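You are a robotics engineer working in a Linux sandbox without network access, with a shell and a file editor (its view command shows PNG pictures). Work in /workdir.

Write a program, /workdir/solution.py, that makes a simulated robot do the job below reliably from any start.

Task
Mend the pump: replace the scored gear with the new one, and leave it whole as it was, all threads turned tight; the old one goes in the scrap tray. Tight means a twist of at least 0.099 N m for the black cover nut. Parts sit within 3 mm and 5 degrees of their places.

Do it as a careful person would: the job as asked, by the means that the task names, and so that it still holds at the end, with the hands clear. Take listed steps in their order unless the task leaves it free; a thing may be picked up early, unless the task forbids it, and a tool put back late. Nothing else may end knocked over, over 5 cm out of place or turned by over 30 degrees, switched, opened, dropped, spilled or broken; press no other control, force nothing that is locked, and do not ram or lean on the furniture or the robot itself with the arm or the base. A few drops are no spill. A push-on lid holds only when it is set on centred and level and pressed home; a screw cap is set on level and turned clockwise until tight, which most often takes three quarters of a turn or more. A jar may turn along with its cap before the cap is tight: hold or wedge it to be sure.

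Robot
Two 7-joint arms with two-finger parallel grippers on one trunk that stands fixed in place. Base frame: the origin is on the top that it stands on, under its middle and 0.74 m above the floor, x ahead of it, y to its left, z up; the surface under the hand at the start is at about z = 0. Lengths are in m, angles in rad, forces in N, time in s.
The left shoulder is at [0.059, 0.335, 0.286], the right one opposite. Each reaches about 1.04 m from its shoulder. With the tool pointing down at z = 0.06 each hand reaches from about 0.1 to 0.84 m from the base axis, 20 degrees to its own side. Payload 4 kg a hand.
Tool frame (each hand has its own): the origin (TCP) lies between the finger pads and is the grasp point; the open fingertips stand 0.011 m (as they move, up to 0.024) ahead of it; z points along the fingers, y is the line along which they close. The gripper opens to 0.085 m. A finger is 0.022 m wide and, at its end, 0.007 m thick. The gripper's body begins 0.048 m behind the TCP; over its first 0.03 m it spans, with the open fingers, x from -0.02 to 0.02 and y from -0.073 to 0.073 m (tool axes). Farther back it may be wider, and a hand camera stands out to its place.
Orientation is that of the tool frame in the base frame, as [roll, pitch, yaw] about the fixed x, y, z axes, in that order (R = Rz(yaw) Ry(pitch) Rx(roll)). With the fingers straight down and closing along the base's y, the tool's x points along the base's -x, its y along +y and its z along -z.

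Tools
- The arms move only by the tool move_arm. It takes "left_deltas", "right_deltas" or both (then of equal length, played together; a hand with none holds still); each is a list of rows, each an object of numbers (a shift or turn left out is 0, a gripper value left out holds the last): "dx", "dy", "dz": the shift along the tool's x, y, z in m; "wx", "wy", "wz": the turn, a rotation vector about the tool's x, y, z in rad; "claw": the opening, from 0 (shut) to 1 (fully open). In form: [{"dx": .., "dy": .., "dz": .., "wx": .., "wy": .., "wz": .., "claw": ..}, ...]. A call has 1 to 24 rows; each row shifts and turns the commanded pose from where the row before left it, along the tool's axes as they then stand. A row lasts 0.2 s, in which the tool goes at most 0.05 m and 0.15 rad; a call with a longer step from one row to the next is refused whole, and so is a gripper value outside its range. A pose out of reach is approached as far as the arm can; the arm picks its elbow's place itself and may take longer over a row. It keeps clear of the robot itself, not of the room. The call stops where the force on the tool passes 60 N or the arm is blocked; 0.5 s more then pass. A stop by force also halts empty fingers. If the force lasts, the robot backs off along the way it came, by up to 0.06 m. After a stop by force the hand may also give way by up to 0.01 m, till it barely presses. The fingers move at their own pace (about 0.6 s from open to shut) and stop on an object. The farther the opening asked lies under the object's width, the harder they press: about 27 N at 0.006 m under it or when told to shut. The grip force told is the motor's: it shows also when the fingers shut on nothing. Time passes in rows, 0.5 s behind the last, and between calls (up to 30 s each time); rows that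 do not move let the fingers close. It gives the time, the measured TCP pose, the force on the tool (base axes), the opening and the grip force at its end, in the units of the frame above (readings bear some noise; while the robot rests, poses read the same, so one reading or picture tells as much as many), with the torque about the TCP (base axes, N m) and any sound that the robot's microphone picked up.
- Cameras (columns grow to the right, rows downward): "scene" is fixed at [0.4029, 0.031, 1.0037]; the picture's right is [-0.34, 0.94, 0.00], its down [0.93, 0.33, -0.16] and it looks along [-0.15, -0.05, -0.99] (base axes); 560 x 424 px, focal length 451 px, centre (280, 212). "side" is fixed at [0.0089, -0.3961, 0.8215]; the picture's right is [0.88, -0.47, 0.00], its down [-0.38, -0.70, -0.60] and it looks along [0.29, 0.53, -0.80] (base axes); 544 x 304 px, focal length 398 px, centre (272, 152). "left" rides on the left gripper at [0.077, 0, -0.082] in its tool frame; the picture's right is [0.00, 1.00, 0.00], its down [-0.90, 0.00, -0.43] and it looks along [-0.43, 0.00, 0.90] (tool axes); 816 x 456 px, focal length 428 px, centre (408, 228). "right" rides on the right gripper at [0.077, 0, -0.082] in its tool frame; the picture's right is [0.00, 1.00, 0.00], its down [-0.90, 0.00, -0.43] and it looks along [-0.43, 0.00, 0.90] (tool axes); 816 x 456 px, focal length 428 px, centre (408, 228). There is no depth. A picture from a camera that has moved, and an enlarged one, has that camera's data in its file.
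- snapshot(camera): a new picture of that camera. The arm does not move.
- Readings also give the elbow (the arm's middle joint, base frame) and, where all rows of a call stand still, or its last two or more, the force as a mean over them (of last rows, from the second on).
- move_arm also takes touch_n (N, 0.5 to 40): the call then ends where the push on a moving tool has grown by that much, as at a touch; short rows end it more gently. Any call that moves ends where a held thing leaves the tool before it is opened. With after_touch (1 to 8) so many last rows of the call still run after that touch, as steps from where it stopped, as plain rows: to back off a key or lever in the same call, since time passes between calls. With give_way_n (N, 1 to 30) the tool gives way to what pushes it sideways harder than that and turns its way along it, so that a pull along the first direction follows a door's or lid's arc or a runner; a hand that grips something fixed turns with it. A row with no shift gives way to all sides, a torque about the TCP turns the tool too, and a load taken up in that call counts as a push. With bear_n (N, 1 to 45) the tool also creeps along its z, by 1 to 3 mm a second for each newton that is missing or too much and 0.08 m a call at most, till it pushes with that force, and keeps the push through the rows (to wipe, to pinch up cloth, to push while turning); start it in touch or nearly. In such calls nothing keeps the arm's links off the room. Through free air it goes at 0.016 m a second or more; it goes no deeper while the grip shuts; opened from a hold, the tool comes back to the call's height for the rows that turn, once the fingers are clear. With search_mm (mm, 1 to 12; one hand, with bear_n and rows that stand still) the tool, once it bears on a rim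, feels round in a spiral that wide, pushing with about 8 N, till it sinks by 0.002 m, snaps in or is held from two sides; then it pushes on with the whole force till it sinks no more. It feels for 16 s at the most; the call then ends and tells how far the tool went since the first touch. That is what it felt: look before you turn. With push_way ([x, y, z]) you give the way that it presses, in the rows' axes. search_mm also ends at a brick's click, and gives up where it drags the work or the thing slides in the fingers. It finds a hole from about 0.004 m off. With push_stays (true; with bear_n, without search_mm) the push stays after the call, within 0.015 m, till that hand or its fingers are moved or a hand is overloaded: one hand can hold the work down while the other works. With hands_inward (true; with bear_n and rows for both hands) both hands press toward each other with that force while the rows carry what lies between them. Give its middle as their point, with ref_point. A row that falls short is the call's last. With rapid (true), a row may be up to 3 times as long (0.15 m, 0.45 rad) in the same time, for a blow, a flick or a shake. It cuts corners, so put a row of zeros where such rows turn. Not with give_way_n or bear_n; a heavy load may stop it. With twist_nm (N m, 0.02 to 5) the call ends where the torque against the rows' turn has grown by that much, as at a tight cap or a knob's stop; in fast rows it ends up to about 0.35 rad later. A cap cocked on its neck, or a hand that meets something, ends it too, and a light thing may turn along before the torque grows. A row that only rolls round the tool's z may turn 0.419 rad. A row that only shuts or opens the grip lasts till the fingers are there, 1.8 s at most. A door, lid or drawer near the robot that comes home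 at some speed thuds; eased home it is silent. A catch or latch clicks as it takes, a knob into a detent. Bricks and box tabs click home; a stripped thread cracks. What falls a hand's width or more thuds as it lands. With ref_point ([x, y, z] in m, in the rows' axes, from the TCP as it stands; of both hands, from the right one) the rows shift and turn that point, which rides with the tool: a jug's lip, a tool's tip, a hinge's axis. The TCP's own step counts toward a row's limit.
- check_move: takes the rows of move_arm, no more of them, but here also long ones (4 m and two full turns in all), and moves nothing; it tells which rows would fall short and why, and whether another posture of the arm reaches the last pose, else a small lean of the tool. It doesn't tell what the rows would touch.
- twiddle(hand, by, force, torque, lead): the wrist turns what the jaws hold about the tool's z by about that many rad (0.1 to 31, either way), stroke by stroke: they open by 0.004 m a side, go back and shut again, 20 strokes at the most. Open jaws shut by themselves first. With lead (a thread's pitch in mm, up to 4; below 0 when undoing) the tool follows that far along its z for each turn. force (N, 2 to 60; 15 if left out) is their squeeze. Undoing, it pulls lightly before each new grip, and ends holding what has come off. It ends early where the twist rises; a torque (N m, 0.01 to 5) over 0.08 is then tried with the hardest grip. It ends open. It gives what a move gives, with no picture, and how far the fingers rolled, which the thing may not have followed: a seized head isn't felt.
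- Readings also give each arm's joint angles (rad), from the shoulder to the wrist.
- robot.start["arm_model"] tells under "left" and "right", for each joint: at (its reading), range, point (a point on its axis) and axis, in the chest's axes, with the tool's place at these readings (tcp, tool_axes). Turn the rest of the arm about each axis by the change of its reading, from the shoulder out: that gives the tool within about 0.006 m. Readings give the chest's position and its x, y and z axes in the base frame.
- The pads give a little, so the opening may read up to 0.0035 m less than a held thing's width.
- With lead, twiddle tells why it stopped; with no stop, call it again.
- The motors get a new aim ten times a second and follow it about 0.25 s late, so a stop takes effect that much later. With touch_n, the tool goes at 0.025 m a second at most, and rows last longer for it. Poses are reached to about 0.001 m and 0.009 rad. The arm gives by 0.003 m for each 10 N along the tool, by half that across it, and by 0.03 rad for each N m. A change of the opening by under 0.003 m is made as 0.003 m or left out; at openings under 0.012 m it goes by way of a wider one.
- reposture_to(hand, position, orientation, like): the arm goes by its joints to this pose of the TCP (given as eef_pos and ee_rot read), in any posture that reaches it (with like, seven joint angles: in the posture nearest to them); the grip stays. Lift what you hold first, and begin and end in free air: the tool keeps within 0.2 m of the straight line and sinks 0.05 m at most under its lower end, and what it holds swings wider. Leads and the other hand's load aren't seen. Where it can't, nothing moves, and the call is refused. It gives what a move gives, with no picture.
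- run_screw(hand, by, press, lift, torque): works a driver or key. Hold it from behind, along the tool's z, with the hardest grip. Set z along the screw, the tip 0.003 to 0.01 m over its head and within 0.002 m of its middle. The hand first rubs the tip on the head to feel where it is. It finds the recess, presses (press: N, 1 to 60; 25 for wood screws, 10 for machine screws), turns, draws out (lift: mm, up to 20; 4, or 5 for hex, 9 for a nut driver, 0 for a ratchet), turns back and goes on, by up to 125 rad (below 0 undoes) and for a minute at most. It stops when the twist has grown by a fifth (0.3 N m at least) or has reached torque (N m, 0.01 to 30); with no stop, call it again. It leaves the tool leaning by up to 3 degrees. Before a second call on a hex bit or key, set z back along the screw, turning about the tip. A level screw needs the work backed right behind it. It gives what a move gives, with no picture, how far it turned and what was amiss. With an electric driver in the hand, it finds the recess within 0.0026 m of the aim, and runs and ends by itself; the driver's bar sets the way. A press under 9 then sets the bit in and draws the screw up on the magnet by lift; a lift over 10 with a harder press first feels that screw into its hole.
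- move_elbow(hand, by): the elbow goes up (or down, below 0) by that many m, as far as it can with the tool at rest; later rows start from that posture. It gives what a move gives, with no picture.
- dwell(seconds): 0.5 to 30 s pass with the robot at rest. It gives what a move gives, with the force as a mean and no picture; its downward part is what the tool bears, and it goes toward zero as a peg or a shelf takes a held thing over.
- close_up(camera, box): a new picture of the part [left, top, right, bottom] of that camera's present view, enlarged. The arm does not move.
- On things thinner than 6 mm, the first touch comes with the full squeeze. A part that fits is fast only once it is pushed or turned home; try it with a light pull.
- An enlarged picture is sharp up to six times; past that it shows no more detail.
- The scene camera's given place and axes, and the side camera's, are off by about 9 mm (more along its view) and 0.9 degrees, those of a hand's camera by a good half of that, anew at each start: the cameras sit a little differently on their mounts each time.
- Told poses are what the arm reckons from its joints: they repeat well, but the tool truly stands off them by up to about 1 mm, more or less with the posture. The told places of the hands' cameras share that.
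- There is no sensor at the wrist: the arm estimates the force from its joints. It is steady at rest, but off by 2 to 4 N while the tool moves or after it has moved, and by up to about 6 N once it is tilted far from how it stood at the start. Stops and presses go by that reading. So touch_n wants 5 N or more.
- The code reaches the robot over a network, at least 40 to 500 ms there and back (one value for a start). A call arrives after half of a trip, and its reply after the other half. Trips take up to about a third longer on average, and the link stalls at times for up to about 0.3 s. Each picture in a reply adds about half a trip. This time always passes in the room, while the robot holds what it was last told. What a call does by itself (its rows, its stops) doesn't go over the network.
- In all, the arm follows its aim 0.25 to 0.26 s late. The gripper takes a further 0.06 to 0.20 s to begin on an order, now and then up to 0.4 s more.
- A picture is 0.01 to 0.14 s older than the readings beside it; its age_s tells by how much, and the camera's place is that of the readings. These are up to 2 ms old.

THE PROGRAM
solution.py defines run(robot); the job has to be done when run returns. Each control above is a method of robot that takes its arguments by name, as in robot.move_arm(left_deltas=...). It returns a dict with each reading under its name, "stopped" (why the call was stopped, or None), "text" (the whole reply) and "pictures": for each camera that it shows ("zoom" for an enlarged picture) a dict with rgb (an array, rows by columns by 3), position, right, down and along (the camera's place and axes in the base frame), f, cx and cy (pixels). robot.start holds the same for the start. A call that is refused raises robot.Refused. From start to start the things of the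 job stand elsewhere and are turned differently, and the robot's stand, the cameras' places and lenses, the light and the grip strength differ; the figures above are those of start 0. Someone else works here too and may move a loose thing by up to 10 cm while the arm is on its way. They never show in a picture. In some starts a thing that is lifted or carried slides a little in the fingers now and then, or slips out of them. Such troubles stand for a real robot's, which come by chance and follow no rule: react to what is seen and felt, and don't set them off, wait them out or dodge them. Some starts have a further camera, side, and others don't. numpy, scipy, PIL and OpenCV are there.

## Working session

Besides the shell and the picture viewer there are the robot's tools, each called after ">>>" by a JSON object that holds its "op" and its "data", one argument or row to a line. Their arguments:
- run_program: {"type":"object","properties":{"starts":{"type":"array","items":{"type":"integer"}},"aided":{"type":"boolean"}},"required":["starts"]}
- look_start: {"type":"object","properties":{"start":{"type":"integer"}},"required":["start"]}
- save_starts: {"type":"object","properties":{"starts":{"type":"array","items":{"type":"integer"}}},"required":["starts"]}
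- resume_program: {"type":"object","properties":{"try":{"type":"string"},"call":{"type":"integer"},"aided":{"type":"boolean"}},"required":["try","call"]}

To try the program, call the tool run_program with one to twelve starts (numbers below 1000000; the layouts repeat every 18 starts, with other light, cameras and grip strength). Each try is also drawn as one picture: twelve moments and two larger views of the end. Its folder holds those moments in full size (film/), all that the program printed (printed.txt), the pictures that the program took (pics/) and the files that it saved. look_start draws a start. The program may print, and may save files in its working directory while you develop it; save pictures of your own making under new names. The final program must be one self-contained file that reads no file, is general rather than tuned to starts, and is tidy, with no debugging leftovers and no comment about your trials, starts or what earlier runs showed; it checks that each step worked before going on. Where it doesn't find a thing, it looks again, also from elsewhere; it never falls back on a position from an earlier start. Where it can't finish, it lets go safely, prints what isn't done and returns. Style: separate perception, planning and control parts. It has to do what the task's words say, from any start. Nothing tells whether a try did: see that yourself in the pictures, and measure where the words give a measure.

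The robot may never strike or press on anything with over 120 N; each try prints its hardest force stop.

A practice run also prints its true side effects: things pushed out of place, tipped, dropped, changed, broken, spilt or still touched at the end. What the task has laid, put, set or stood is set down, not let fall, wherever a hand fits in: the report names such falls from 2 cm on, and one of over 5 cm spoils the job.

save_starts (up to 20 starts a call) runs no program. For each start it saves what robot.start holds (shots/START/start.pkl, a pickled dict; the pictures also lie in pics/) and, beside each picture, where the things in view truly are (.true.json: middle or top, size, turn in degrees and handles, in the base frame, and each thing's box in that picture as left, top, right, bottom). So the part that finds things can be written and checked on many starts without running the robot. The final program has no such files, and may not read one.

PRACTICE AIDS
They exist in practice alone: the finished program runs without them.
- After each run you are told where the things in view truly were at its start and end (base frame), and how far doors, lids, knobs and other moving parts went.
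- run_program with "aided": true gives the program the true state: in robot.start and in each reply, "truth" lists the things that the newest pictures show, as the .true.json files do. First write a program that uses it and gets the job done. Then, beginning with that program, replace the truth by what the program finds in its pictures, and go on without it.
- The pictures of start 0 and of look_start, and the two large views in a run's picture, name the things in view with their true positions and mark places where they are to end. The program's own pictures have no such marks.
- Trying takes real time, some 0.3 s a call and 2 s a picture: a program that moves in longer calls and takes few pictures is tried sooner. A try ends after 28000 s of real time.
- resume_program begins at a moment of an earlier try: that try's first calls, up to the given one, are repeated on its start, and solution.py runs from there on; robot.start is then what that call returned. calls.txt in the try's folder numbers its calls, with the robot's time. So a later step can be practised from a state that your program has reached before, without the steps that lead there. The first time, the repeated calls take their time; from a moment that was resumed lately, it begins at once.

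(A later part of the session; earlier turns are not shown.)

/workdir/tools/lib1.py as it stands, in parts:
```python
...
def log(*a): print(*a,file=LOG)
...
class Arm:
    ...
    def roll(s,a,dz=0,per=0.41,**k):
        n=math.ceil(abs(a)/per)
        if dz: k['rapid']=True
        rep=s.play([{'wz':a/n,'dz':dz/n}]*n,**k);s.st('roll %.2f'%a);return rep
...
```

View /workdir/view/a.png

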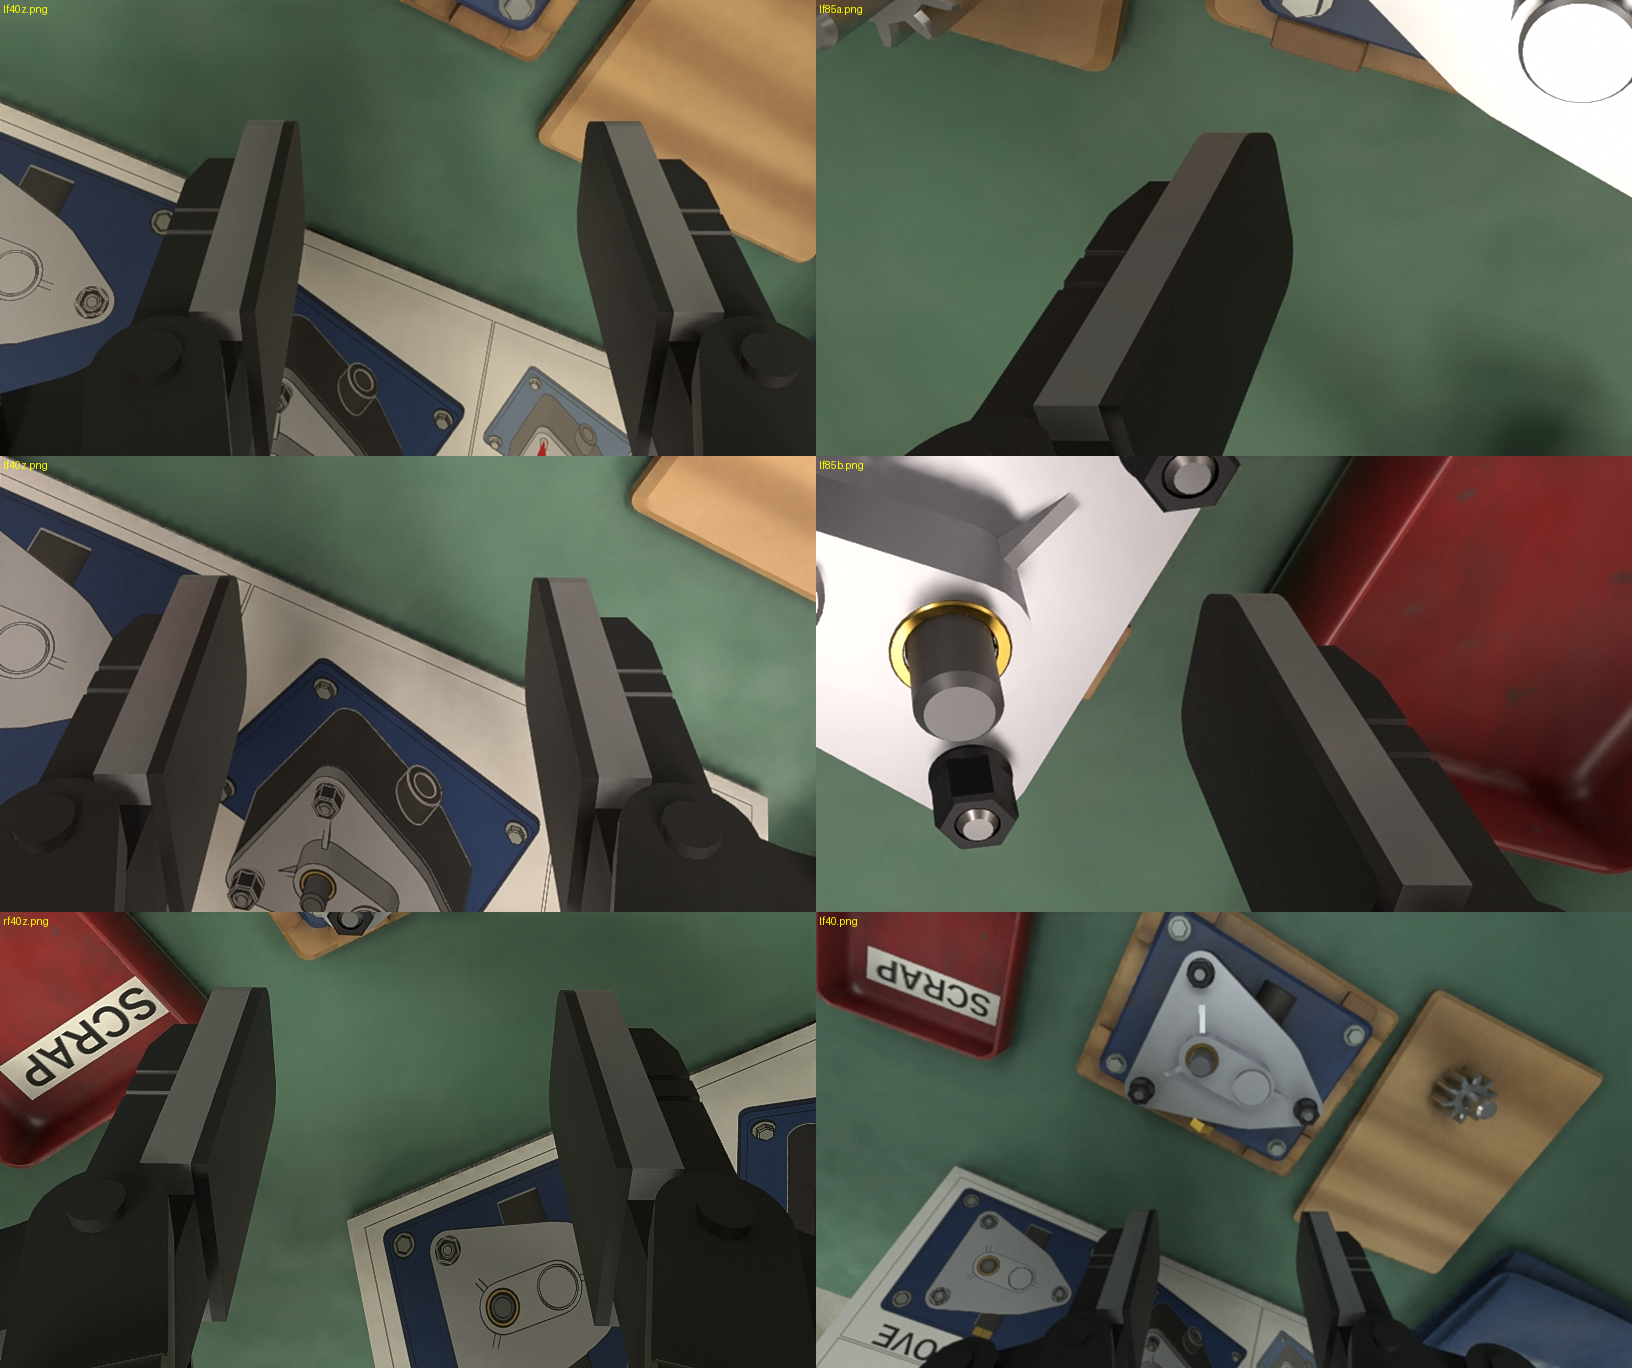

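```bash
cd /workdir && python3 -c "
import pickle,numpy as np,glob
from scipy.spatial.transform import Rotation as Rot
np.set_printoptions(precision=4,suppress=True,linewidth=200)
for s in range(0,18,3):
    d=pickle.load(open(f'shots/{s}/start.pkl','rb'))
    for h in ('left','right'):
        R=Rot.from_euler('xyz',d[h+'_ee_rot']).as_matrix();c=d['pictures'][h]
        print(s,h,R.T@(c['position']-np.array(d[h+'_eef_pos'])),R.T@c['right'],R.T@c['along'])
for f in sorted(glob.glob('runs/006_start3/*.pkl'))[:30]:
    d=pickle.load(open(f,'rb'));R=d['R']
    print(f[-16:],R.T@(np.array(d['position'])-d['p']),R.T@d['right'],R.T@d['along'])
"; ls runs/013_start0/pics | head -5; cat runs/013_start0/pics/$(ls runs/013_start0/pics | grep json | head -1); head -12 runs/013_start0/calls.txt | cut -c1-200
```

```text
0 left [ 0.0766  0.001  -0.0834] [0.     1.     0.0008] [-0.4304 -0.0008  0.9027]
0 right [ 0.0766 -0.0005 -0.0796] [0.0001 1.     0.0013] [-0.4307 -0.0011  0.9025]
3 left [ 0.0778 -0.0004 -0.0828] [0.001  1.     0.0007] [-0.4299 -0.0003  0.903 ]
3 right [ 0.0768  0.0001 -0.0798] [-0.0004  1.      0.    ] [-0.4301 -0.0002  0.9028]
6 left [ 0.0775 -0.0002 -0.0828] [-0.0024  1.      0.0003] [-0.4298 -0.0013  0.903 ]
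6 right [ 0.0765  0.0003 -0.0801] [-0.0021  1.      0.0006] [-0.4289 -0.0014  0.9034]
9 left [ 0.0767 -0.0008 -0.0828] [-0.001   1.      0.0004] [-0.4298 -0.0007  0.9029]
9 right [ 0.0792  0.0001 -0.0793] [-0.0009  1.      0.0016] [-0.4293 -0.0019  0.9032]
12 left [ 0.0773  0.0006 -0.083 ] [-0.0004  1.     -0.0009] [-0.4292  0.0008  0.9033]
12 right [ 0.0767  0.0003 -0.0805] [0.     1.     0.0012] [-0.4293 -0.0011  0.9032]
15 left [ 0.0765  0.0006 -0.083 ] [ 0.0001  1.     -0.0002] [-0.4313  0.0001  0.9022]
15 right [ 0.0764 -0.0003 -0.0799] [-0.0002  1.     -0.0005] [-0.4299  0.0003  0.9029]
rt3/cov_held.pkl [ 0.0769  0.0011 -0.0827] [-0.0008  1.      0.0012] [-0.4301 -0.0014  0.9028]
t3/cov_heldz.pkl [ 0.0769  0.0011 -0.0828] [-0.0008  1.      0.0012] [-0.43   -0.0014  0.9028]
rt3/cov_open.pkl [ 0.0771  0.0008 -0.0824] [-0.0001  1.      0.0013] [-0.43   -0.0012  0.9028]
t3/cov_openz.pkl [ 0.077   0.0007 -0.0825] [0.     1.     0.0013] [-0.4298 -0.0012  0.9029]
rt3/cov_shut.pkl [ 0.0772  0.0006 -0.0827] [-0.0001  1.     -0.0003] [-0.43    0.0002  0.9028]
t3/cov_shutz.pkl [ 0.0772  0.0006 -0.0827] [-0.0002  1.     -0.0003] [-0.43    0.0001  0.9028]
rt3/covpark0.pkl [ 0.0766  0.0012 -0.0833] [-0.0005  1.      0.0009] [-0.4283 -0.0011  0.9037]
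t3/covpark0z.pkl [ 0.0763  0.0014 -0.0833] [-0.0008  1.      0.0015] [-0.4281 -0.0018  0.9038]
rt3/covpark1.pkl [ 0.0778 -0.0005 -0.083 ] [ 0.0011  1.     -0.0007] [-0.4315  0.0012  0.9022]
t3/covpark1z.pkl [ 0.0776 -0.0006 -0.0831] [ 0.0025  1.     -0.0009] [-0.4317  0.002   0.902 ]
tart3/empty0.pkl [ 0.0779 -0.0002 -0.0832] [-0.0022  1.     -0.0019] [-0.4296  0.0007  0.9029]
art3/empty0z.pkl [ 0.0778 -0.0006 -0.0832] [-0.0022  1.     -0.0025] [-0.4296  0.0012  0.903 ]
tart3/empty1.pkl [ 0.0767  0.0007 -0.0833] [-0.0011  1.      0.0019] [-0.4302 -0.0021  0.9027]
art3/empty1z.pkl [ 0.0766  0.0008 -0.0834] [-0.0022  1.      0.0023] [-0.4301 -0.003   0.9028]
tart3/empty2.pkl [ 0.0761  0.0007 -0.0832] [-0.0027  1.      0.0006] [-0.4304 -0.0017  0.9026]
art3/empty2z.pkl [ 0.0761  0.0008 -0.0833] [-0.0038  1.      0.0007] [-0.4302 -0.0022  0.9027]
tart3/empty3.pkl [ 0.0774  0.0004 -0.0825] [ 0.0012  1.     -0.0004] [-0.4301  0.0009  0.9028]
art3/empty3z.pkl [ 0.0774  0.0002 -0.0824] [ 0.0025  1.     -0.0006] [-0.4301  0.0017  0.9028]
tart3/empty4.pkl [ 0.0775 -0.0006 -0.0826] [ 0.0012  1.     -0.0004] [-0.4314  0.0008  0.9022]
art3/empty4z.pkl [ 0.0774 -0.0008 -0.0827] [ 0.0028  1.     -0.0009] [-0.4313  0.002   0.9022]
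art3/emptyc0.pkl [ 0.0778 -0.0003 -0.0826] [-0.0002  1.     -0.0006] [-0.4307  0.0005  0.9025]
rt3/emptyc0z.pkl [ 0.0778 -0.0003 -0.0827] [-0.001   1.     -0.0004] [-0.4305 -0.0001  0.9026]
art3/emptyc1.pkl [ 0.0768  0.0012 -0.0829] [-0.0033  1.      0.0012] [-0.4292 -0.0025  0.9032]
rt3/emptyc1z.pkl [ 0.0767  0.0014 -0.083 ] [-0.0046  1.      0.0017] [-0.4289 -0.0035  0.9034]
_start3/new0.pkl [ 0.0775  0.0008 -0.0834] [-0.0002  1.      0.0011] [-0.4297 -0.0011  0.903 ]
start3/new0z.pkl [ 0.0776  0.0007 -0.0834] [-0.0003  1.      0.0007] [-0.4298 -0.0007  0.903 ]
_start3/new1.pkl [ 0.0764  0.0009 -0.0831] [-0.0049  1.     -0.001 ] [-0.4285 -0.0012  0.9035]
start3/new1z.pkl [ 0.0762  0.001  -0.083 ] [-0.0055  1.     -0.0012] [-0.4289 -0.0013  0.9033]
_start3/old0.pkl [ 0.0769  0.0007 -0.0831] [-0.0012  1.      0.0013] [-0.4299 -0.0017  0.9028]
start3/old0z.pkl [ 0.077   0.0009 -0.0833] [-0.001   1.      0.0013] [-0.4295 -0.0017  0.903 ]
000_left.json
000_left.png
000_right.json
000_right.png
000_scene.json
{"position": [0.3417, 0.1918, 0.3907], "right": [-0.0006, 1.0, -0.0012], "down": [0.9027, 0.001, 0.4304], "along": [0.4304, -0.0009, -0.9027], "f": 428.5, "cx": 408.0, "cy": 228.0, "age_s": 0.031}1 0.2 s snapshot
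2 1.3 s move_arm
3 3.9 s move_arm
4 5.0 s move_arm
5 6.8 s move_arm
6 8.7 s move_elbow
7 8.9 s snapshot
8 11.0 s move_arm
9 12.0 s move_elbow
10 12.2 s snapshot
11 12.7 s close_up
12 14.4 s move_arm
```

```bash
mkdir -p /workdir/src && cd /workdir
cat > tools/rect.py <<'E'
import pickle,numpy as np,cv2
def load(f): return pickle.load(open(f if f.endswith('.pkl') else 'runs/'+f+'.pkl','rb'))
def rect(d,c,z,half,res,T=None,grid=0.01,gain=1.0,cam=None):
    """top view, x to the right, y up, round c; T: part pose"""
    n=int(2*half/res);u=(np.arange(n)+.5)*res-half
    X,Y=np.meshgrid(u+c[0],-u+c[1]);P=np.stack([X,Y,np.full_like(X,z)],-1)
    if T is not None: P=P@T[:3,:3].T+T[:3,3]
    if cam is None: A=np.array([d['right'],d['down'],d['along']]);o=d['position']
    else: A=cam[:3,:3].T;o=cam[:3,3]
    Q=(P-o)@A.T
    im=cv2.remap(d['rgb'],(d['cx']-.5+d['f']*Q[...,0]/Q[...,2]).astype('f4'),(d['cy']-.5+d['f']*Q[...,1]/Q[...,2]).astype('f4'),cv2.INTER_CUBIC)
    im=np.clip(255*(im/255.*gain)**0.8,0,255).astype('u1').copy()
    if grid:
        k=int(half/grid)
        for i in range(-k,k+1):
            for j in range(-k,k+1):
                p=(int(round((half+i*grid)/res-.5)),int(round((half+j*grid)/res-.5)))
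                cv2.drawMarker(im,p,(255,0,0) if i==0 or j==0 else (255,255,0),cv2.MARKER_CROSS,5,1)
    return im
def save(name,ims,cols):
    h=max(i.shape[0] for i in ims);w=max(i.shape[1] for i in ims);rows=-(-len(ims)//cols)
    out=np.zeros((h*rows,w*cols,3),'u1')
    for k,i in enumerate(ims): out[k//cols*h:k//cols*h+i.shape[0],k%cols*w:k%cols*w+i.shape[1]]=i
    cv2.imwrite(name,out[...,::-1])
E
python3 -c "
import sys;sys.path.insert(0,'tools')
from rect import *
d=load('005_start3/whole_t');C=(0.294,-0.018)
save('view/a.png',[rect(load('005_start3/whole_t'),C,0.076,0.1,0.00025),rect(load('005_start3/whole_t'),C,0.022,0.1,0.00025),rect(load('006_start3/covpark0z'),(0.347,0.18),0.022,0.075,0.00025*.75),rect(load('006_start3/empty0z'),C,0.068,0.075,0.00025*.75,gain=1.5)],2)
"; python3 -c "
import json;d=json.load(open('/workdir/shots/3/pics/000_scene.true.json'))
for t in (d if isinstance(d,list) else d['things']):
    if any(k in t['name'] for k in ('pump','gear','nut','cover','board')): print({k:v for k,v in t.items() if k!='box'})" 2>&1 | cut -c1-260
```

```text
{'name': 'drive gear', 'centre': [0.294, -0.039, 0.075], 'size': [0.038, 0.037, 0.062], 'yaw': -72.0, 'tilt': 0, 'foot_top_z': [0.044, 0.106]}
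{'name': 'new gear', 'centre': [0.25, 0.219, 0.037], 'size': [0.038, 0.037, 0.046], 'yaw': 163.0, 'tilt': 0, 'foot_top_z': [0.014, 0.06]}
{'name': 'gear cover', 'centre': [0.294, -0.015, 0.082], 'size': [0.118, 0.099, 0.027], 'yaw': -90.0, 'tilt': 0, 'foot_top_z': [0.068, 0.095]}
{'name': 'black cover nut', 'centre': [0.294, 0.033, 0.082], 'size': [0.013, 0.015, 0.011], 'yaw': -90.0, 'tilt': 0, 'foot_top_z': [0.076, 0.087]}
{'name': 'black cover nut', 'centre': [0.256, -0.061, 0.082], 'size': [0.013, 0.015, 0.011], 'yaw': -90.0, 'tilt': 0, 'foot_top_z': [0.076, 0.087]}
{'name': 'black cover nut', 'centre': [0.332, -0.061, 0.082], 'size': [0.013, 0.015, 0.011], 'yaw': -90.0, 'tilt': 0, 'foot_top_z': [0.076, 0.087]}
{'name': 'gear pump leaflet', 'centre': [0.599, 0.037, 0.133], 'size': [0.42, 0.193, 0.265], 'yaw': -90.0, 'tilt': 0, 'foot_top_z': [0.0, 0.265]}
{'name': 'gear pump body', 'centre': [0.294, -0.018, 0.051], 'size': [0.16, 0.124, 0.074], 'yaw': -90.0, 'tilt': 0, 'foot_top_z': [0.014, 0.088]}
{'name': 'gear board', 'centre': [0.296, 0.175, 0.007], 'size': [0.155, 0.215, 0.014], 'yaw': -90.0, 'tilt': 0, 'foot_top_z': [0.0, 0.014]}
{'name': 'oil pump board', 'centre': [0.294, -0.018, 0.011], 'size': [0.19, 0.154, 0.021], 'yaw': -90.0, 'tilt': 0, 'foot_top_z': [0.0, 0.021]}
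```

View /workdir/view/a.png

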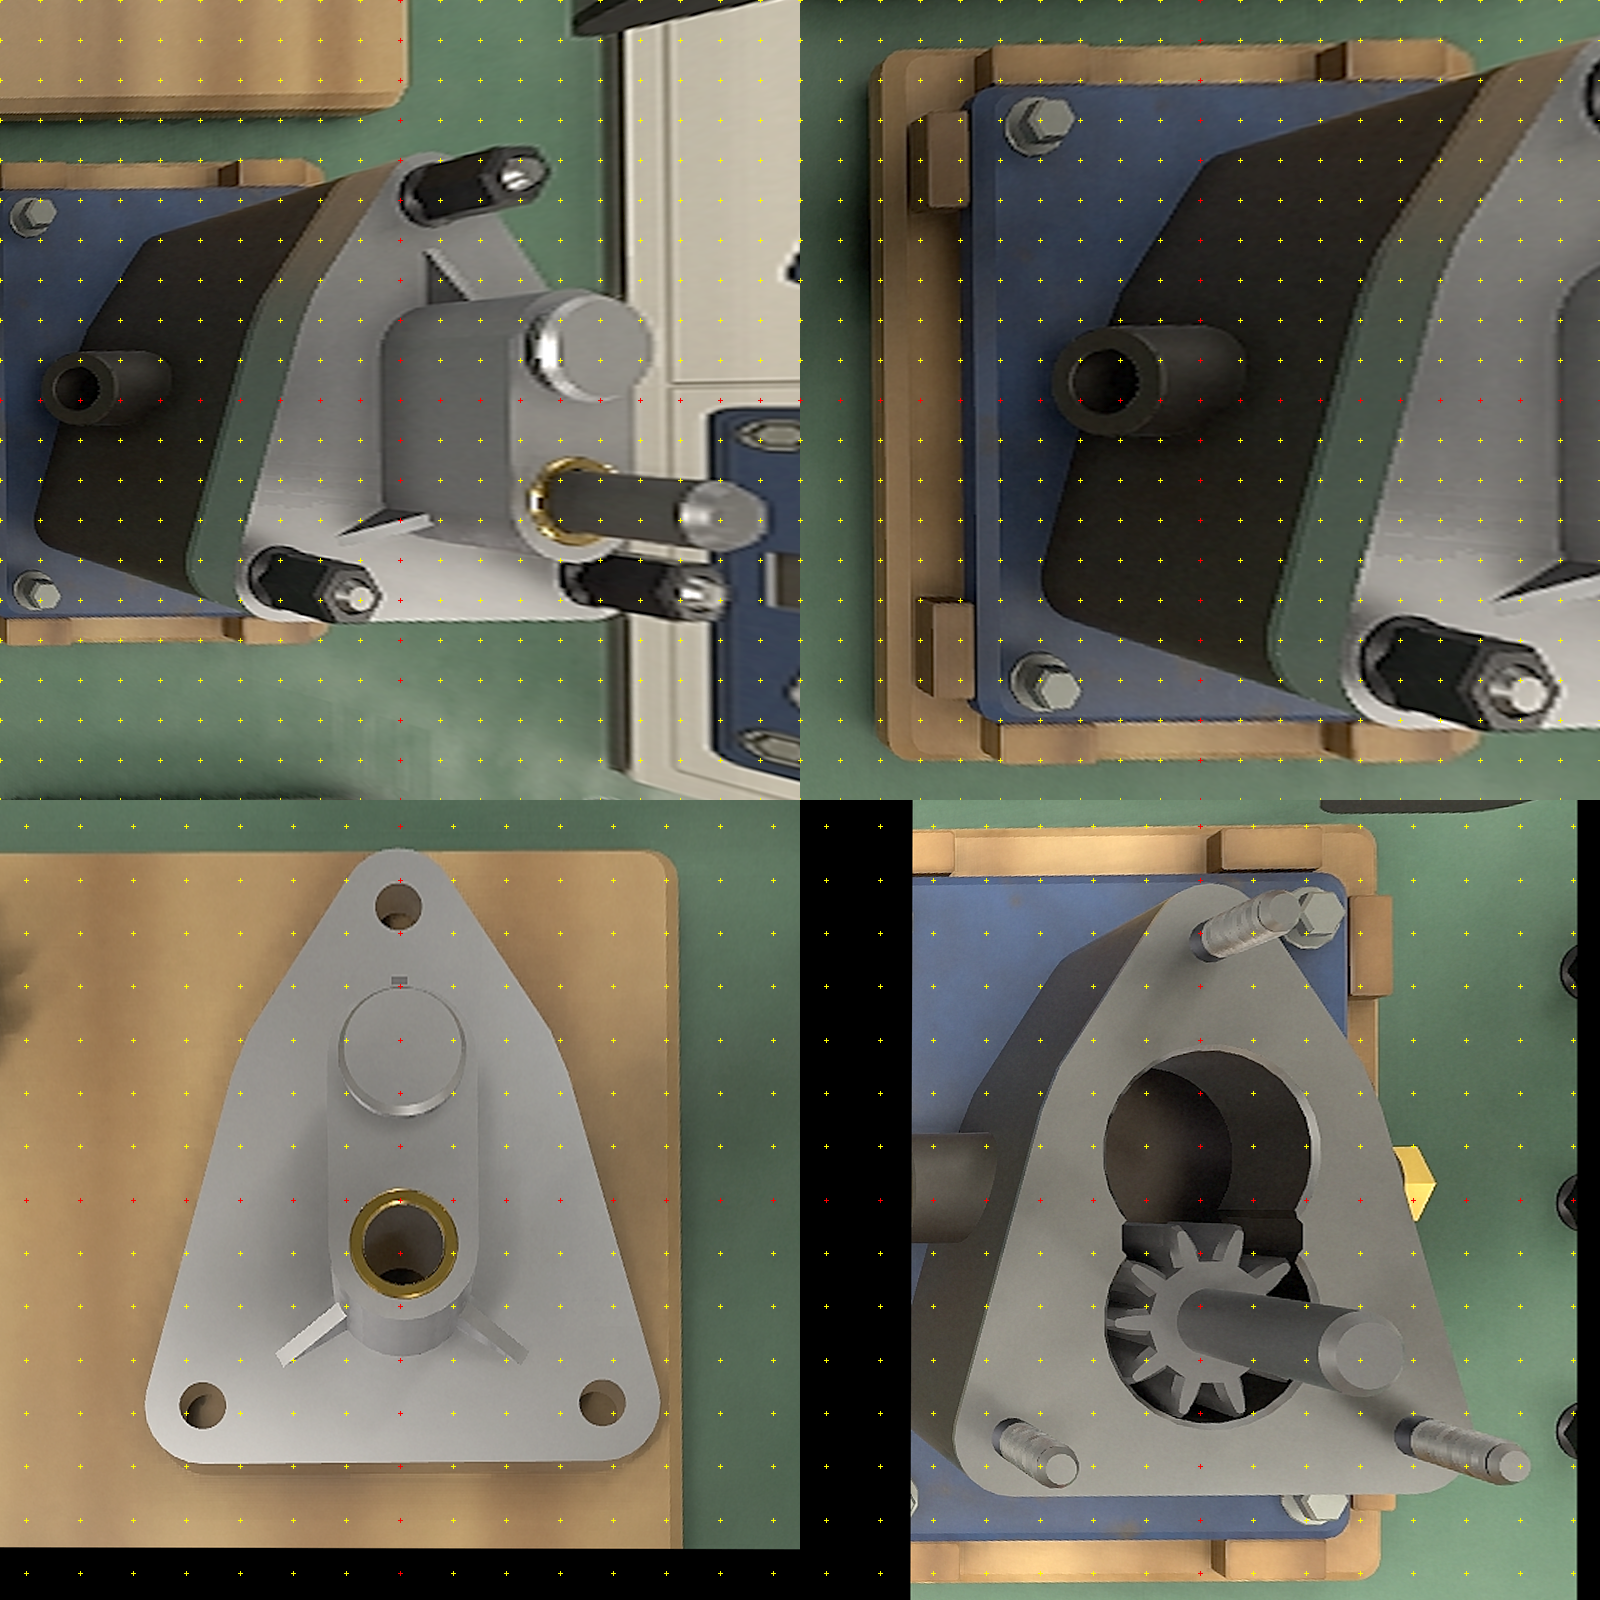

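```bash
cd /workdir && cat > src/a_geometry.py <<'E'
"""Replaces the scored gear of a gear pump with the new one.

The nuts and the cover come off, the scored gear goes into the scrap tray, the new gear is meshed
with the drive gear, and the cover and the nuts go back on, each nut turned tight.

Parts: geometry, perception, planning, control, and the job itself. Poses are 4 x 4 matrices.
"""
import functools
import math
from dataclasses import dataclass

import cv2
import numpy as np
from scipy.spatial.transform import Rotation

MM = 1e-3
DEG = math.pi / 180
X, Y, Z = np.eye(3)


class Trouble(Exception):
    """A step did not work out and cannot be put right."""


# ======================================================================================
# Geometry
# ======================================================================================

def pose(position=(0, 0, 0), turn=(0, 0, 0)):
    """A pose from a position and a rotation vector."""
    T = np.eye(4)
    T[:3, :3] = cv2.Rodrigues(np.array(turn, float))[0]
    T[:3, 3] = position
    return T


def upright(position, yaw=0.0):
    return pose(position, (0, 0, yaw))


def inverse(T):
    out = np.eye(4)
    out[:3, :3] = T[:3, :3].T
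    out[:3, 3] = -T[:3, :3].T @ T[:3, 3]
    return out


def carry(T, points):
    return np.asarray(points) @ T[:3, :3].T + T[:3, 3]


def shifted(T, by):
    """The pose moved along the base axes."""
    return pose(by) @ T


def turn_of(T):
    return Rotation.from_matrix(T[:3, :3]).as_rotvec()


def yaw_of(T):
    return math.atan2(T[1, 0] - T[0, 1], T[0, 0] + T[1, 1])


def tilt_of(T):
    return math.acos(np.clip(T[2, 2], -1, 1))


def wrap(angle, period=2 * math.pi):
    return (angle + period / 2) % period - period / 2


def unit(v):
    return v / np.maximum(np.linalg.norm(v, axis=-1, keepdims=True), 1e-12)


def length(v):
    return float(np.linalg.norm(v))
E
cat > src/b_edges.py <<'E'


# ======================================================================================
# Perception: edge models and fitting them to pictures
# ======================================================================================

def ring(x, y, radius, corners=36, turn=0.0):
    angles = turn + np.arange(corners) * 2 * math.pi / corners
    return np.stack([x + radius * np.cos(angles), y + radius * np.sin(angles)], 1)


def hull(*outlines):
    points = np.concatenate(outlines)
    return points[cv2.convexHull(points.astype(np.float32), returnPoints=False).ravel()]


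class Shape:
    """The edges of a part, and a height map that tells which of them an eye can see.

    It is built from upright blocks and holes whose outlines run anticlockwise, in mm.
    """

    def __init__(self, radius, spacing):
        self.radius, self.spacing, self.cell = radius, spacing, spacing / 8
        self.heights = np.full((int(2 * radius / self.cell),) * 2, -1.0, np.float32)
        self.samples = []

    def block(self, outline, foot, top, edges=("top", "sides")):
        inside = self._mask(outline)
        self.heights[inside] = np.maximum(self.heights[inside], top)
        self._outline(outline, foot, top, edges)

    def hole(self, outline, foot, top, edges=("top",)):
        inside = self._mask(outline)
        self.heights[inside] = np.minimum(self.heights[inside], foot)
        self._outline(outline[::-1], foot, top, edges)

    def _mask(self, outline):
        mask = np.zeros(self.heights.shape, np.uint8)
        cells = (outline + self.radius) / self.cell - 0.5
        cv2.fillPoly(mask, [np.round(cells * 16).astype(np.int32)], 1, shift=4)
        return mask > 0

    def _outline(self, outline, foot, top, edges):
        """Adds samples as rows of: point, tangent, normals of the two faces, smooth or not."""
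        corners = np.pad(outline, ((0, 0), (0, 1)))
        sides = np.roll(corners, -1, 0) - corners
        spans = np.linalg.norm(sides, axis=1)
        tangents = unit(sides)
        normals = np.cross(tangents, Z)
        count = max(12, round(spans.sum() / self.spacing))
        along = (np.arange(count) + 0.37) * spans.sum() / count
        side = np.searchsorted(np.cumsum(spans), along)
        rim = corners[side] + tangents[side] * (along - (np.cumsum(spans) - spans)[side])[:, None]
        if "top" in edges:
            self._add(rim + top * Z, tangents[side], normals[side], Z, False)
        if "foot" in edges:
            self._add(rim + foot * Z, tangents[side], normals[side], normals[side], False)
        if "sides" in edges:
            before = np.roll(normals, 1, 0)
            smooth = (before * normals).sum(1) > math.cos(35 * DEG)
            count = max(1, round((top - foot) / self.spacing))
            for height in foot + (np.arange(count) + 0.5) * (top - foot) / count:
                self._add(corners + height * Z, Z, before, normals, smooth)

    def _add(self, points, tangents, first, second, smooth):
        columns = np.broadcast_arrays(points, tangents, first, second)
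        flags = np.broadcast_to(smooth, len(points))[:, None]
        self.samples = [np.concatenate(self.samples + [np.hstack([*columns, flags])])]

    def visible(self, eye):
        """Which samples are edges in sight of an eye at this place (m, in the shape's frame)."""
        rows = self.samples[0]
        rays = unit(eye / MM - rows[:, :3])
        first, second = (rows[:, 6:9] * rays).sum(1) > 0, (rows[:, 9:12] * rays).sum(1) > 0
        index = np.flatnonzero(np.where(rows[:, 12] > 0, first != second, first | second))
        starts = rows[index, :3] + 2.5 * self.cell * unit(rows[index, 6:9] + rows[index, 9:12])
        steps = self.cell * np.cumsum(np.linspace(1, 10, 60))
        path = starts[:, None] + steps[:, None] * rays[index, None]
        cells = np.clip(((path[..., :2] + self.radius) / self.cell).astype(int), 0, len(self.heights) - 1)
        return index[(self.heights[cells[..., 1], cells[..., 0]] <= path[..., 2]).all(1)]

    def edges(self, eye):
        """The points (m) and tangents of the edges in sight."""
        rows = self.samples[0][self.visible(eye)]
        return rows[:, :3] * MM, rows[:, 3:6]


class View:
    """One picture. `told` is the camera's pose as the robot tells it, `camera` the corrected one."""

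    def __init__(self, picture, correction=np.eye(4)):
        self.rgb = np.asarray(picture["rgb"], np.float32)
        self.f = picture["f"]
        self.centre = np.array([picture["cx"], picture["cy"]]) - 0.5
        self.told = np.eye(4)
        axes = np.array([picture["right"], picture["down"], picture["along"]]).T
        self.told[:3, :3] = Rotation.from_matrix(axes).as_matrix()
        self.told[:3, 3] = picture["position"]
        self.camera = self.told @ correction
        self.clear = np.zeros(self.rgb.shape[:2], np.uint8)
        self.clear[3:-3, 3:-3] = 1
        self._blurred, self._directions = {}, {}

    def pixels(self, points):
        """Where points given in the camera's frame show."""
        return self.centre + self.f * points[..., :2] / np.maximum(points[..., 2:], 1e-3)

    def project(self, points):
        return self.pixels(carry(inverse(self.camera), points))

    def hide(self, points):
        """Marks the part of the picture that a convex body (camera's frame) covers."""
        outline = cv2.convexHull(np.round(self.pixels(points)).astype(np.int32))
        cv2.fillConvexPoly(self.clear, outline, 0)

    def is_clear(self, pixels):
        return lookup(self.clear, pixels, cv2.INTER_NEAREST) > 0

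    def blurred(self, sigma):
        level = max(0, round(2 * math.log2(sigma / 0.7)))
        if level not in self._blurred:
            self._blurred[level] = cv2.GaussianBlur(self.rgb, (0, 0), 0.7 * 2 ** (level / 2))
        return self._blurred[level]

    def directions(self, sigma):
        """Cosine and sine of twice the gradient's angle, scaled down to 0 where there is no edge."""
        level = max(0, round(math.log2(sigma)))
        if level not in self._directions:
            image = np.log(self.blurred(1.0) + 15)
            gx, gy = (cv2.Sobel(image, -1, *order, scale=1 / 8) for order in ((1, 0), (0, 1)))
            xx, yy, xy = (cv2.transform(a * b, np.ones((1, 3))) for a, b in ((gx, gx), (gy, gy), (gx, gy)))
            tensor = cv2.GaussianBlur(np.dstack([xx - yy, 2 * xy, xx + yy]), (0, 0), 1.0)
            field = tensor[..., :2] / (tensor[..., 2:] + 0.03 ** 2)
            self._directions[level] = cv2.GaussianBlur(field, (0, 0), 2.0 ** level)
        return self._directions[level]

    def lines(self, T, points, tangents):
        """Pixels and unit normals of edges of a shape that stands at T in the camera's frame."""
        here = self.pixels(carry(T, points))
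        along = unit(self.pixels(carry(T, points + 1e-4 * tangents)) - here)
        return here, along[:, ::-1] * (1, -1)

    def nearest_edges(self, pixels, normals, reach):
        """How far along its normal each pixel lies from a clear edge, and how clear that is (0 to 1)."""
        step = max(0.6, reach / 9)
        offsets = np.arange(-11, 12) * step
        across = pixels[:, None] + offsets[:, None] * normals[:, None]
        along = normals[:, None, ::-1] * (1, -1) * max(step, 1.5)
        image = self.blurred(0.8 * step)
        profile = sum(lookup(image, across + k * along) for k in (-1, 0, 1)) / 3
        slope = np.linalg.norm(profile[:, 2:] - profile[:, :-2], axis=2)
        contrast = slope / (profile[:, 1:-1].mean(2) + 25)
        left, middle, right = slope[:, :-2], slope[:, 1:-1], slope[:, 2:]
        strength = np.where((middle > left) & (middle >= right), contrast[:, 1:-1], 0)
        strength = strength ** 2 / (strength ** 2 + 0.1 ** 2)
        best = np.argmax(strength * np.exp(-(offsets[2:-2] / reach) ** 2), axis=1)
        rows = np.arange(len(pixels))
        left, middle, right = left[rows, best], middle[rows, best], right[rows, best]
        fraction = 0.5 * (right - left) / np.maximum(2 * middle - left - right, 1e-6)
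        return offsets[2:-2][best] + np.clip(fraction, -1, 1) * step, strength[rows, best]


def lookup(image, pixels, how=cv2.INTER_LINEAR):
    """The image's values at any array of pixel positions; 0 outside it."""
    flat = pixels.reshape(-1, 2).astype(np.float32)
    padded = np.zeros((len(flat) // 1024 + 1, 1024, 2), np.float32)
    padded.reshape(-1, 2)[:len(flat)] = flat
    values = cv2.remap(image, padded, None, how).reshape(-1, *image.shape[2:])
    return values[:len(flat)].reshape(*pixels.shape[:-1], *image.shape[2:])


def sighted(shape, view, T, masked=True):
    """The edges of a shape at T (camera's frame) that the picture should show."""
    points, tangents = shape.edges(inverse(T)[:3, 3])
    pixels = view.pixels(carry(T, points))
    inside = np.all((pixels > 3) & (pixels < np.array(view.clear.shape[::-1]) - 4), axis=1)
    keep = view.is_clear(pixels) if masked else inside
    return points[keep], tangents[keep]


def adjust(sightings, spread, reaches):
    """Finds the parameters that lay edge models on the edges in pictures.

    Each sighting is (shape, view, place); place(x) gives the shape's pose in the camera's frame.
    `spread` is how far each parameter may well lie from 0, `reaches` how far (m) to look for an
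    edge in each round. Returns the parameters, and the share of each model's edges that were found.
    """
    spread = np.asarray(spread, float)
    x = np.zeros(len(spread))
    for reach in reaches:
        matches = []
        for shape, view, place in sightings:
            T = place(x)
            points, tangents = sighted(shape, view, T, shape.maskable)
            if len(points) < 12:
                matches.append(None)
                continue
            pixels, normals = view.lines(T, points, tangents)
            scale = max(2.0, reach * view.f / carry(T, points)[:, 2].mean())
            offsets, strength = view.nearest_edges(pixels, normals, scale)
            matches.append((points, pixels + offsets[:, None] * normals, normals, strength, scale / 3))
        found = [(view, place, match) for (_, view, place), match in zip(sightings, matches) if match]
        if not found:
            return x, [0.0] * len(sightings)

        def misses(x):
            return np.concatenate([((view.pixels(carry(place(x), m[0])) - m[1]) * m[2]).sum(1) / m[4]
                                   for view, place, m in found])

        strength = np.concatenate([m[3] for *_, m in found])
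        miss = misses(x)
        slopes = np.stack([(misses(x + 1e-3 * row) - miss) / 1e-3 for row in np.diag(spread)], 1)
        change = np.zeros(len(x))
        for _ in range(5):
            weights = 0.25 * strength / (1 + (miss + slopes @ change) ** 2) ** 2
            normal = slopes.T @ (slopes * weights[:, None]) + np.eye(len(x))
            change = -np.linalg.solve(normal, slopes.T @ (weights * miss) + x / spread)
        x = x + change * spread
    hits = iter(np.split((np.abs(misses(x)) < 1.5) & (strength > 0.3), np.cumsum([len(m[0]) for *_, m in found])))
    return x, [float(next(hits).mean()) if match else 0.0 for match in matches]
E
sed -i 's/^    def __init__(self, radius, spacing):/    maskable = True\n\n    def __init__(self, radius, spacing):/' src/b_edges.py
cat > tools/dev.py <<'E'
import sys,glob,pickle,os,time
sys.path.insert(0,'/workdir/tools')
for f in sorted(glob.glob('/workdir/src/[a-%s]_*.py'%os.environ.get('UPTO','z'))): exec(compile(open(f).read(),f,'exec'))
from rect import load,rect,save
np.set_printoptions(precision=3,suppress=True,linewidth=200)
def toolof(d):
    T=np.eye(4);T[:3,:3]=d['R'];T[:3,3]=d['p'];return T
def overlay(items,scale=1,gamma=0.7,crop=None):
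    """items: (shape, view, T in camera)"""
    view=items[0][1]
    im=cv2.resize((255*(view.rgb/255)**gamma).astype('u1'),None,fx=scale,fy=scale,interpolation=cv2.INTER_CUBIC)
    im[cv2.resize(view.clear,None,fx=scale,fy=scale,interpolation=cv2.INTER_NEAREST)==0,2]//=2
    allp=[]
    for shape,view,T in items:
        p,t=sighted(shape,view,T,shape.maskable)
        if not len(p): continue
        px,n=view.lines(T,p,t);o,s=view.nearest_edges(px,n,3);allp.append(px)
        for q,a,b in zip((px+.5)*scale-.5,o,s):
            cv2.circle(im,tuple(np.round(q*16).astype(int)),int(16*0.8),(0,255,0) if abs(a)<1 and b>.3 else (255,0,0),-1,cv2.LINE_AA,4)
    if crop and allp:
        c=np.concatenate(allp);c=(c.min(0)+c.max(0))/2*scale;w,h=crop
        x=int(np.clip(c[0]-w/2,0,max(0,im.shape[1]-w)));y=int(np.clip(c[1]-h/2,0,max(0,im.shape[0]-h)));im=im[y:y+h,x:x+w]
    return im
def hide_rough(view,w,cam_in_tool):
    for s in (1,-1):
        for box in ([(-.012,.012),(w/2-.001,w/2+.009),(-.02,.026)],[(-.012,.012),(w/2,w/2+.016),(-.02,.018)],[(-.02,.02),(w/2,.08),(-.05,-.008)]):
            P=np.array([[x,s*y,z-(.013*max(0,(w-.03)/.055)**1.6 if z>-.03 else 0)] for x in box[0] for y in box[1] for z in box[2]])
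            view.hide(carry(inverse(cam_in_tool),P))
E
cat > tools/shapes0.py <<'E'
D=dict(sx=38,sy=-43,ay=51,dy=-21,iy=11,lobe=11.5,belly=31.5,body=68,cover=76,px=61,py=79,pr=7,pz=20,bx=50,by=68,wr=7.5,wz=21.5,hr=5.77,hz=27,
 hole=4.4,boss=13,bossz=92,bushR=9,bushr=7,bushz=93,capR=11,capr=10,capz=95,shaft=6.5,shaftc=1.2,shaftz=106,stud=4,studz=87.5,tipr=2.8,
 pocket=20,pocketin=19.4,flange=8,flz=1.5,hexr=7.5,nutz=11,bore=4.1,root=12.5,tip=18.5,w0=2.2,w1=0.7,gz=24,gs=46,rm=15.5,wm=1.9)
def studs(d): return [(0,d['ay']),(-d['sx'],d['sy']),(d['sx'],d['sy'])]
def housing(d): return hull(*[ring(x,y,d['lobe'],48) for x,y in studs(d)],ring(0,d['iy'],d['belly'],24),ring(0,d['dy'],d['belly'],24))
def add_cover(s,d,z):
    s.block(housing(d),z,z+d['cover']-d['body'],('top','foot'))
    o=z-d['body']
    s.block(hull(ring(0,d['dy'],d['boss']),ring(0,d['iy'],d['boss'])),o+d['cover'],o+d['bossz'],())
    s.block(ring(0,d['dy'],d['bushR']),o+d['bossz'],o+d['bushz'],('top',))
    s.block(ring(0,d['iy'],d['capr']),o+d['bossz'],o+d['capz'],('top',))
def add_nut(s,d,x,y,z,turn=0):
    s.block(ring(x,y,d['flange']),z,z+d['flz'],('top','foot'))
    s.block(ring(x,y,d['hexr'],6,turn),z+d['flz'],z+d['nutz'],('top','sides'))
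def pump(d,cover=True,nuts=True,spacing=2):
    s=Shape(100,spacing)
    s.block(hull(*[ring(a*(d['px']-d['pr']),b*(d['py']-d['pr']),d['pr'],24) for a in(1,-1) for b in (1,-1)]),14,d['pz'],('top',))
    for a in(1,-1):
        for b in(1,-1):
            s.block(ring(a*d['bx'],b*d['by'],d['wr']),d['pz'],d['wz'],('top',))
            s.block(ring(a*d['bx'],b*d['by'],d['hr']),d['wz'],d['hz'],())
    s.block(np.array([[-62,-17],[62,-17],[62,7],[-62,7.]]),20,56,())
    s.block(housing(d),d['pz'],d['body'],('foot','sides') if cover else ('top','foot','sides'))
    if cover: add_cover(s,d,d['body'])
    else:
        for y in(d['dy'],d['iy']): s.hole(ring(0,y,d['pocket']),44,d['body'],('top',))
        r=s.samples[0];s.samples=[r[~((abs(r[:,1]+5)<9)&(abs(r[:,0])<21))]]
    s.block(ring(0,d['dy'],d['shaft']),d['bushz'] if cover else d['body'],d['shaftz']-d['shaftc'],('sides',))
    s.block(ring(0,d['dy'],d['shaft']-d['shaftc']),d['shaftz']-d['shaftc'],d['shaftz'],('top',))
    for x,y in studs(d):
        if nuts: add_nut(s,d,x,y,d['cover'])
        else: s.block(ring(x,y,d['stud']),d['cover'] if cover else d['body'],d['studz']-1.5,('sides',))
        s.block(ring(x,y,d['tipr']),d['studz']-1.5,d['studz'],('top',))
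    return s
def cover(d):
    s=Shape(70,1.5);add_cover(s,d,0)
    for x,y in studs(d): s.hole(ring(x,y,d['hole']),0,d['cover']-d['body'])
    s.hole(ring(0,d['dy'],d['bushr']),0,d['bushz']-d['body'])
    return s
def nut(d):
    s=Shape(10,0.6);add_nut(s,d,0,0,0);s.hole(ring(0,0,d['bore']),0,d['nutz']);return s
E
cat > tools/t1.py <<'E'
exec(open('tools/dev.py').read());exec(open('tools/shapes0.py').read())
ims=[];C=upright((0.294,-0.018,0))
for n,sh in (('005_start3/whole0z',pump(D)),('005_start3/whole2',pump(D)),('005_start3/whole_t',pump(D)),('006_start3/empty1z',pump(D,False,False))):
    d=load(n);v=View(d);hide_rough(v,d['w'],inverse(toolof(d))@v.told)
    t=time.time()
    place=lambda x:inverse(v.told@pose(x[:3],x[3:]))@C
    x,sup=adjust([(sh,v,place)],[.005]*3+[.01]*3,np.array([8,6,4,3,2,1.5,1,1,.7])*MM)
    print(n,x*1e3,sup,time.time()-t);ims.append(overlay([(sh,v,place(x))]))
save('view/a.png',ims,2)
E
python3 tools/t1.py
```

```text
005_start3/whole0z [  3.923  -0.757  -3.563  14.999 -15.136   0.57 ] [0.6061381074168798] 0.07643818855285645
005_start3/whole2 [ 1.822 -3.299 -0.762  2.161 -0.35   5.774] [0.4951560818083961] 0.05186033248901367
005_start3/whole_t [  2.508  -2.175  -3.189   7.999 -10.314  -1.952] [0.6019417475728155] 0.043531179428100586
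006_start3/empty1z [ 0.406 -0.289 -2.63  15.232 -0.285  7.182] [0.5754189944134078] 0.04805874824523926
```

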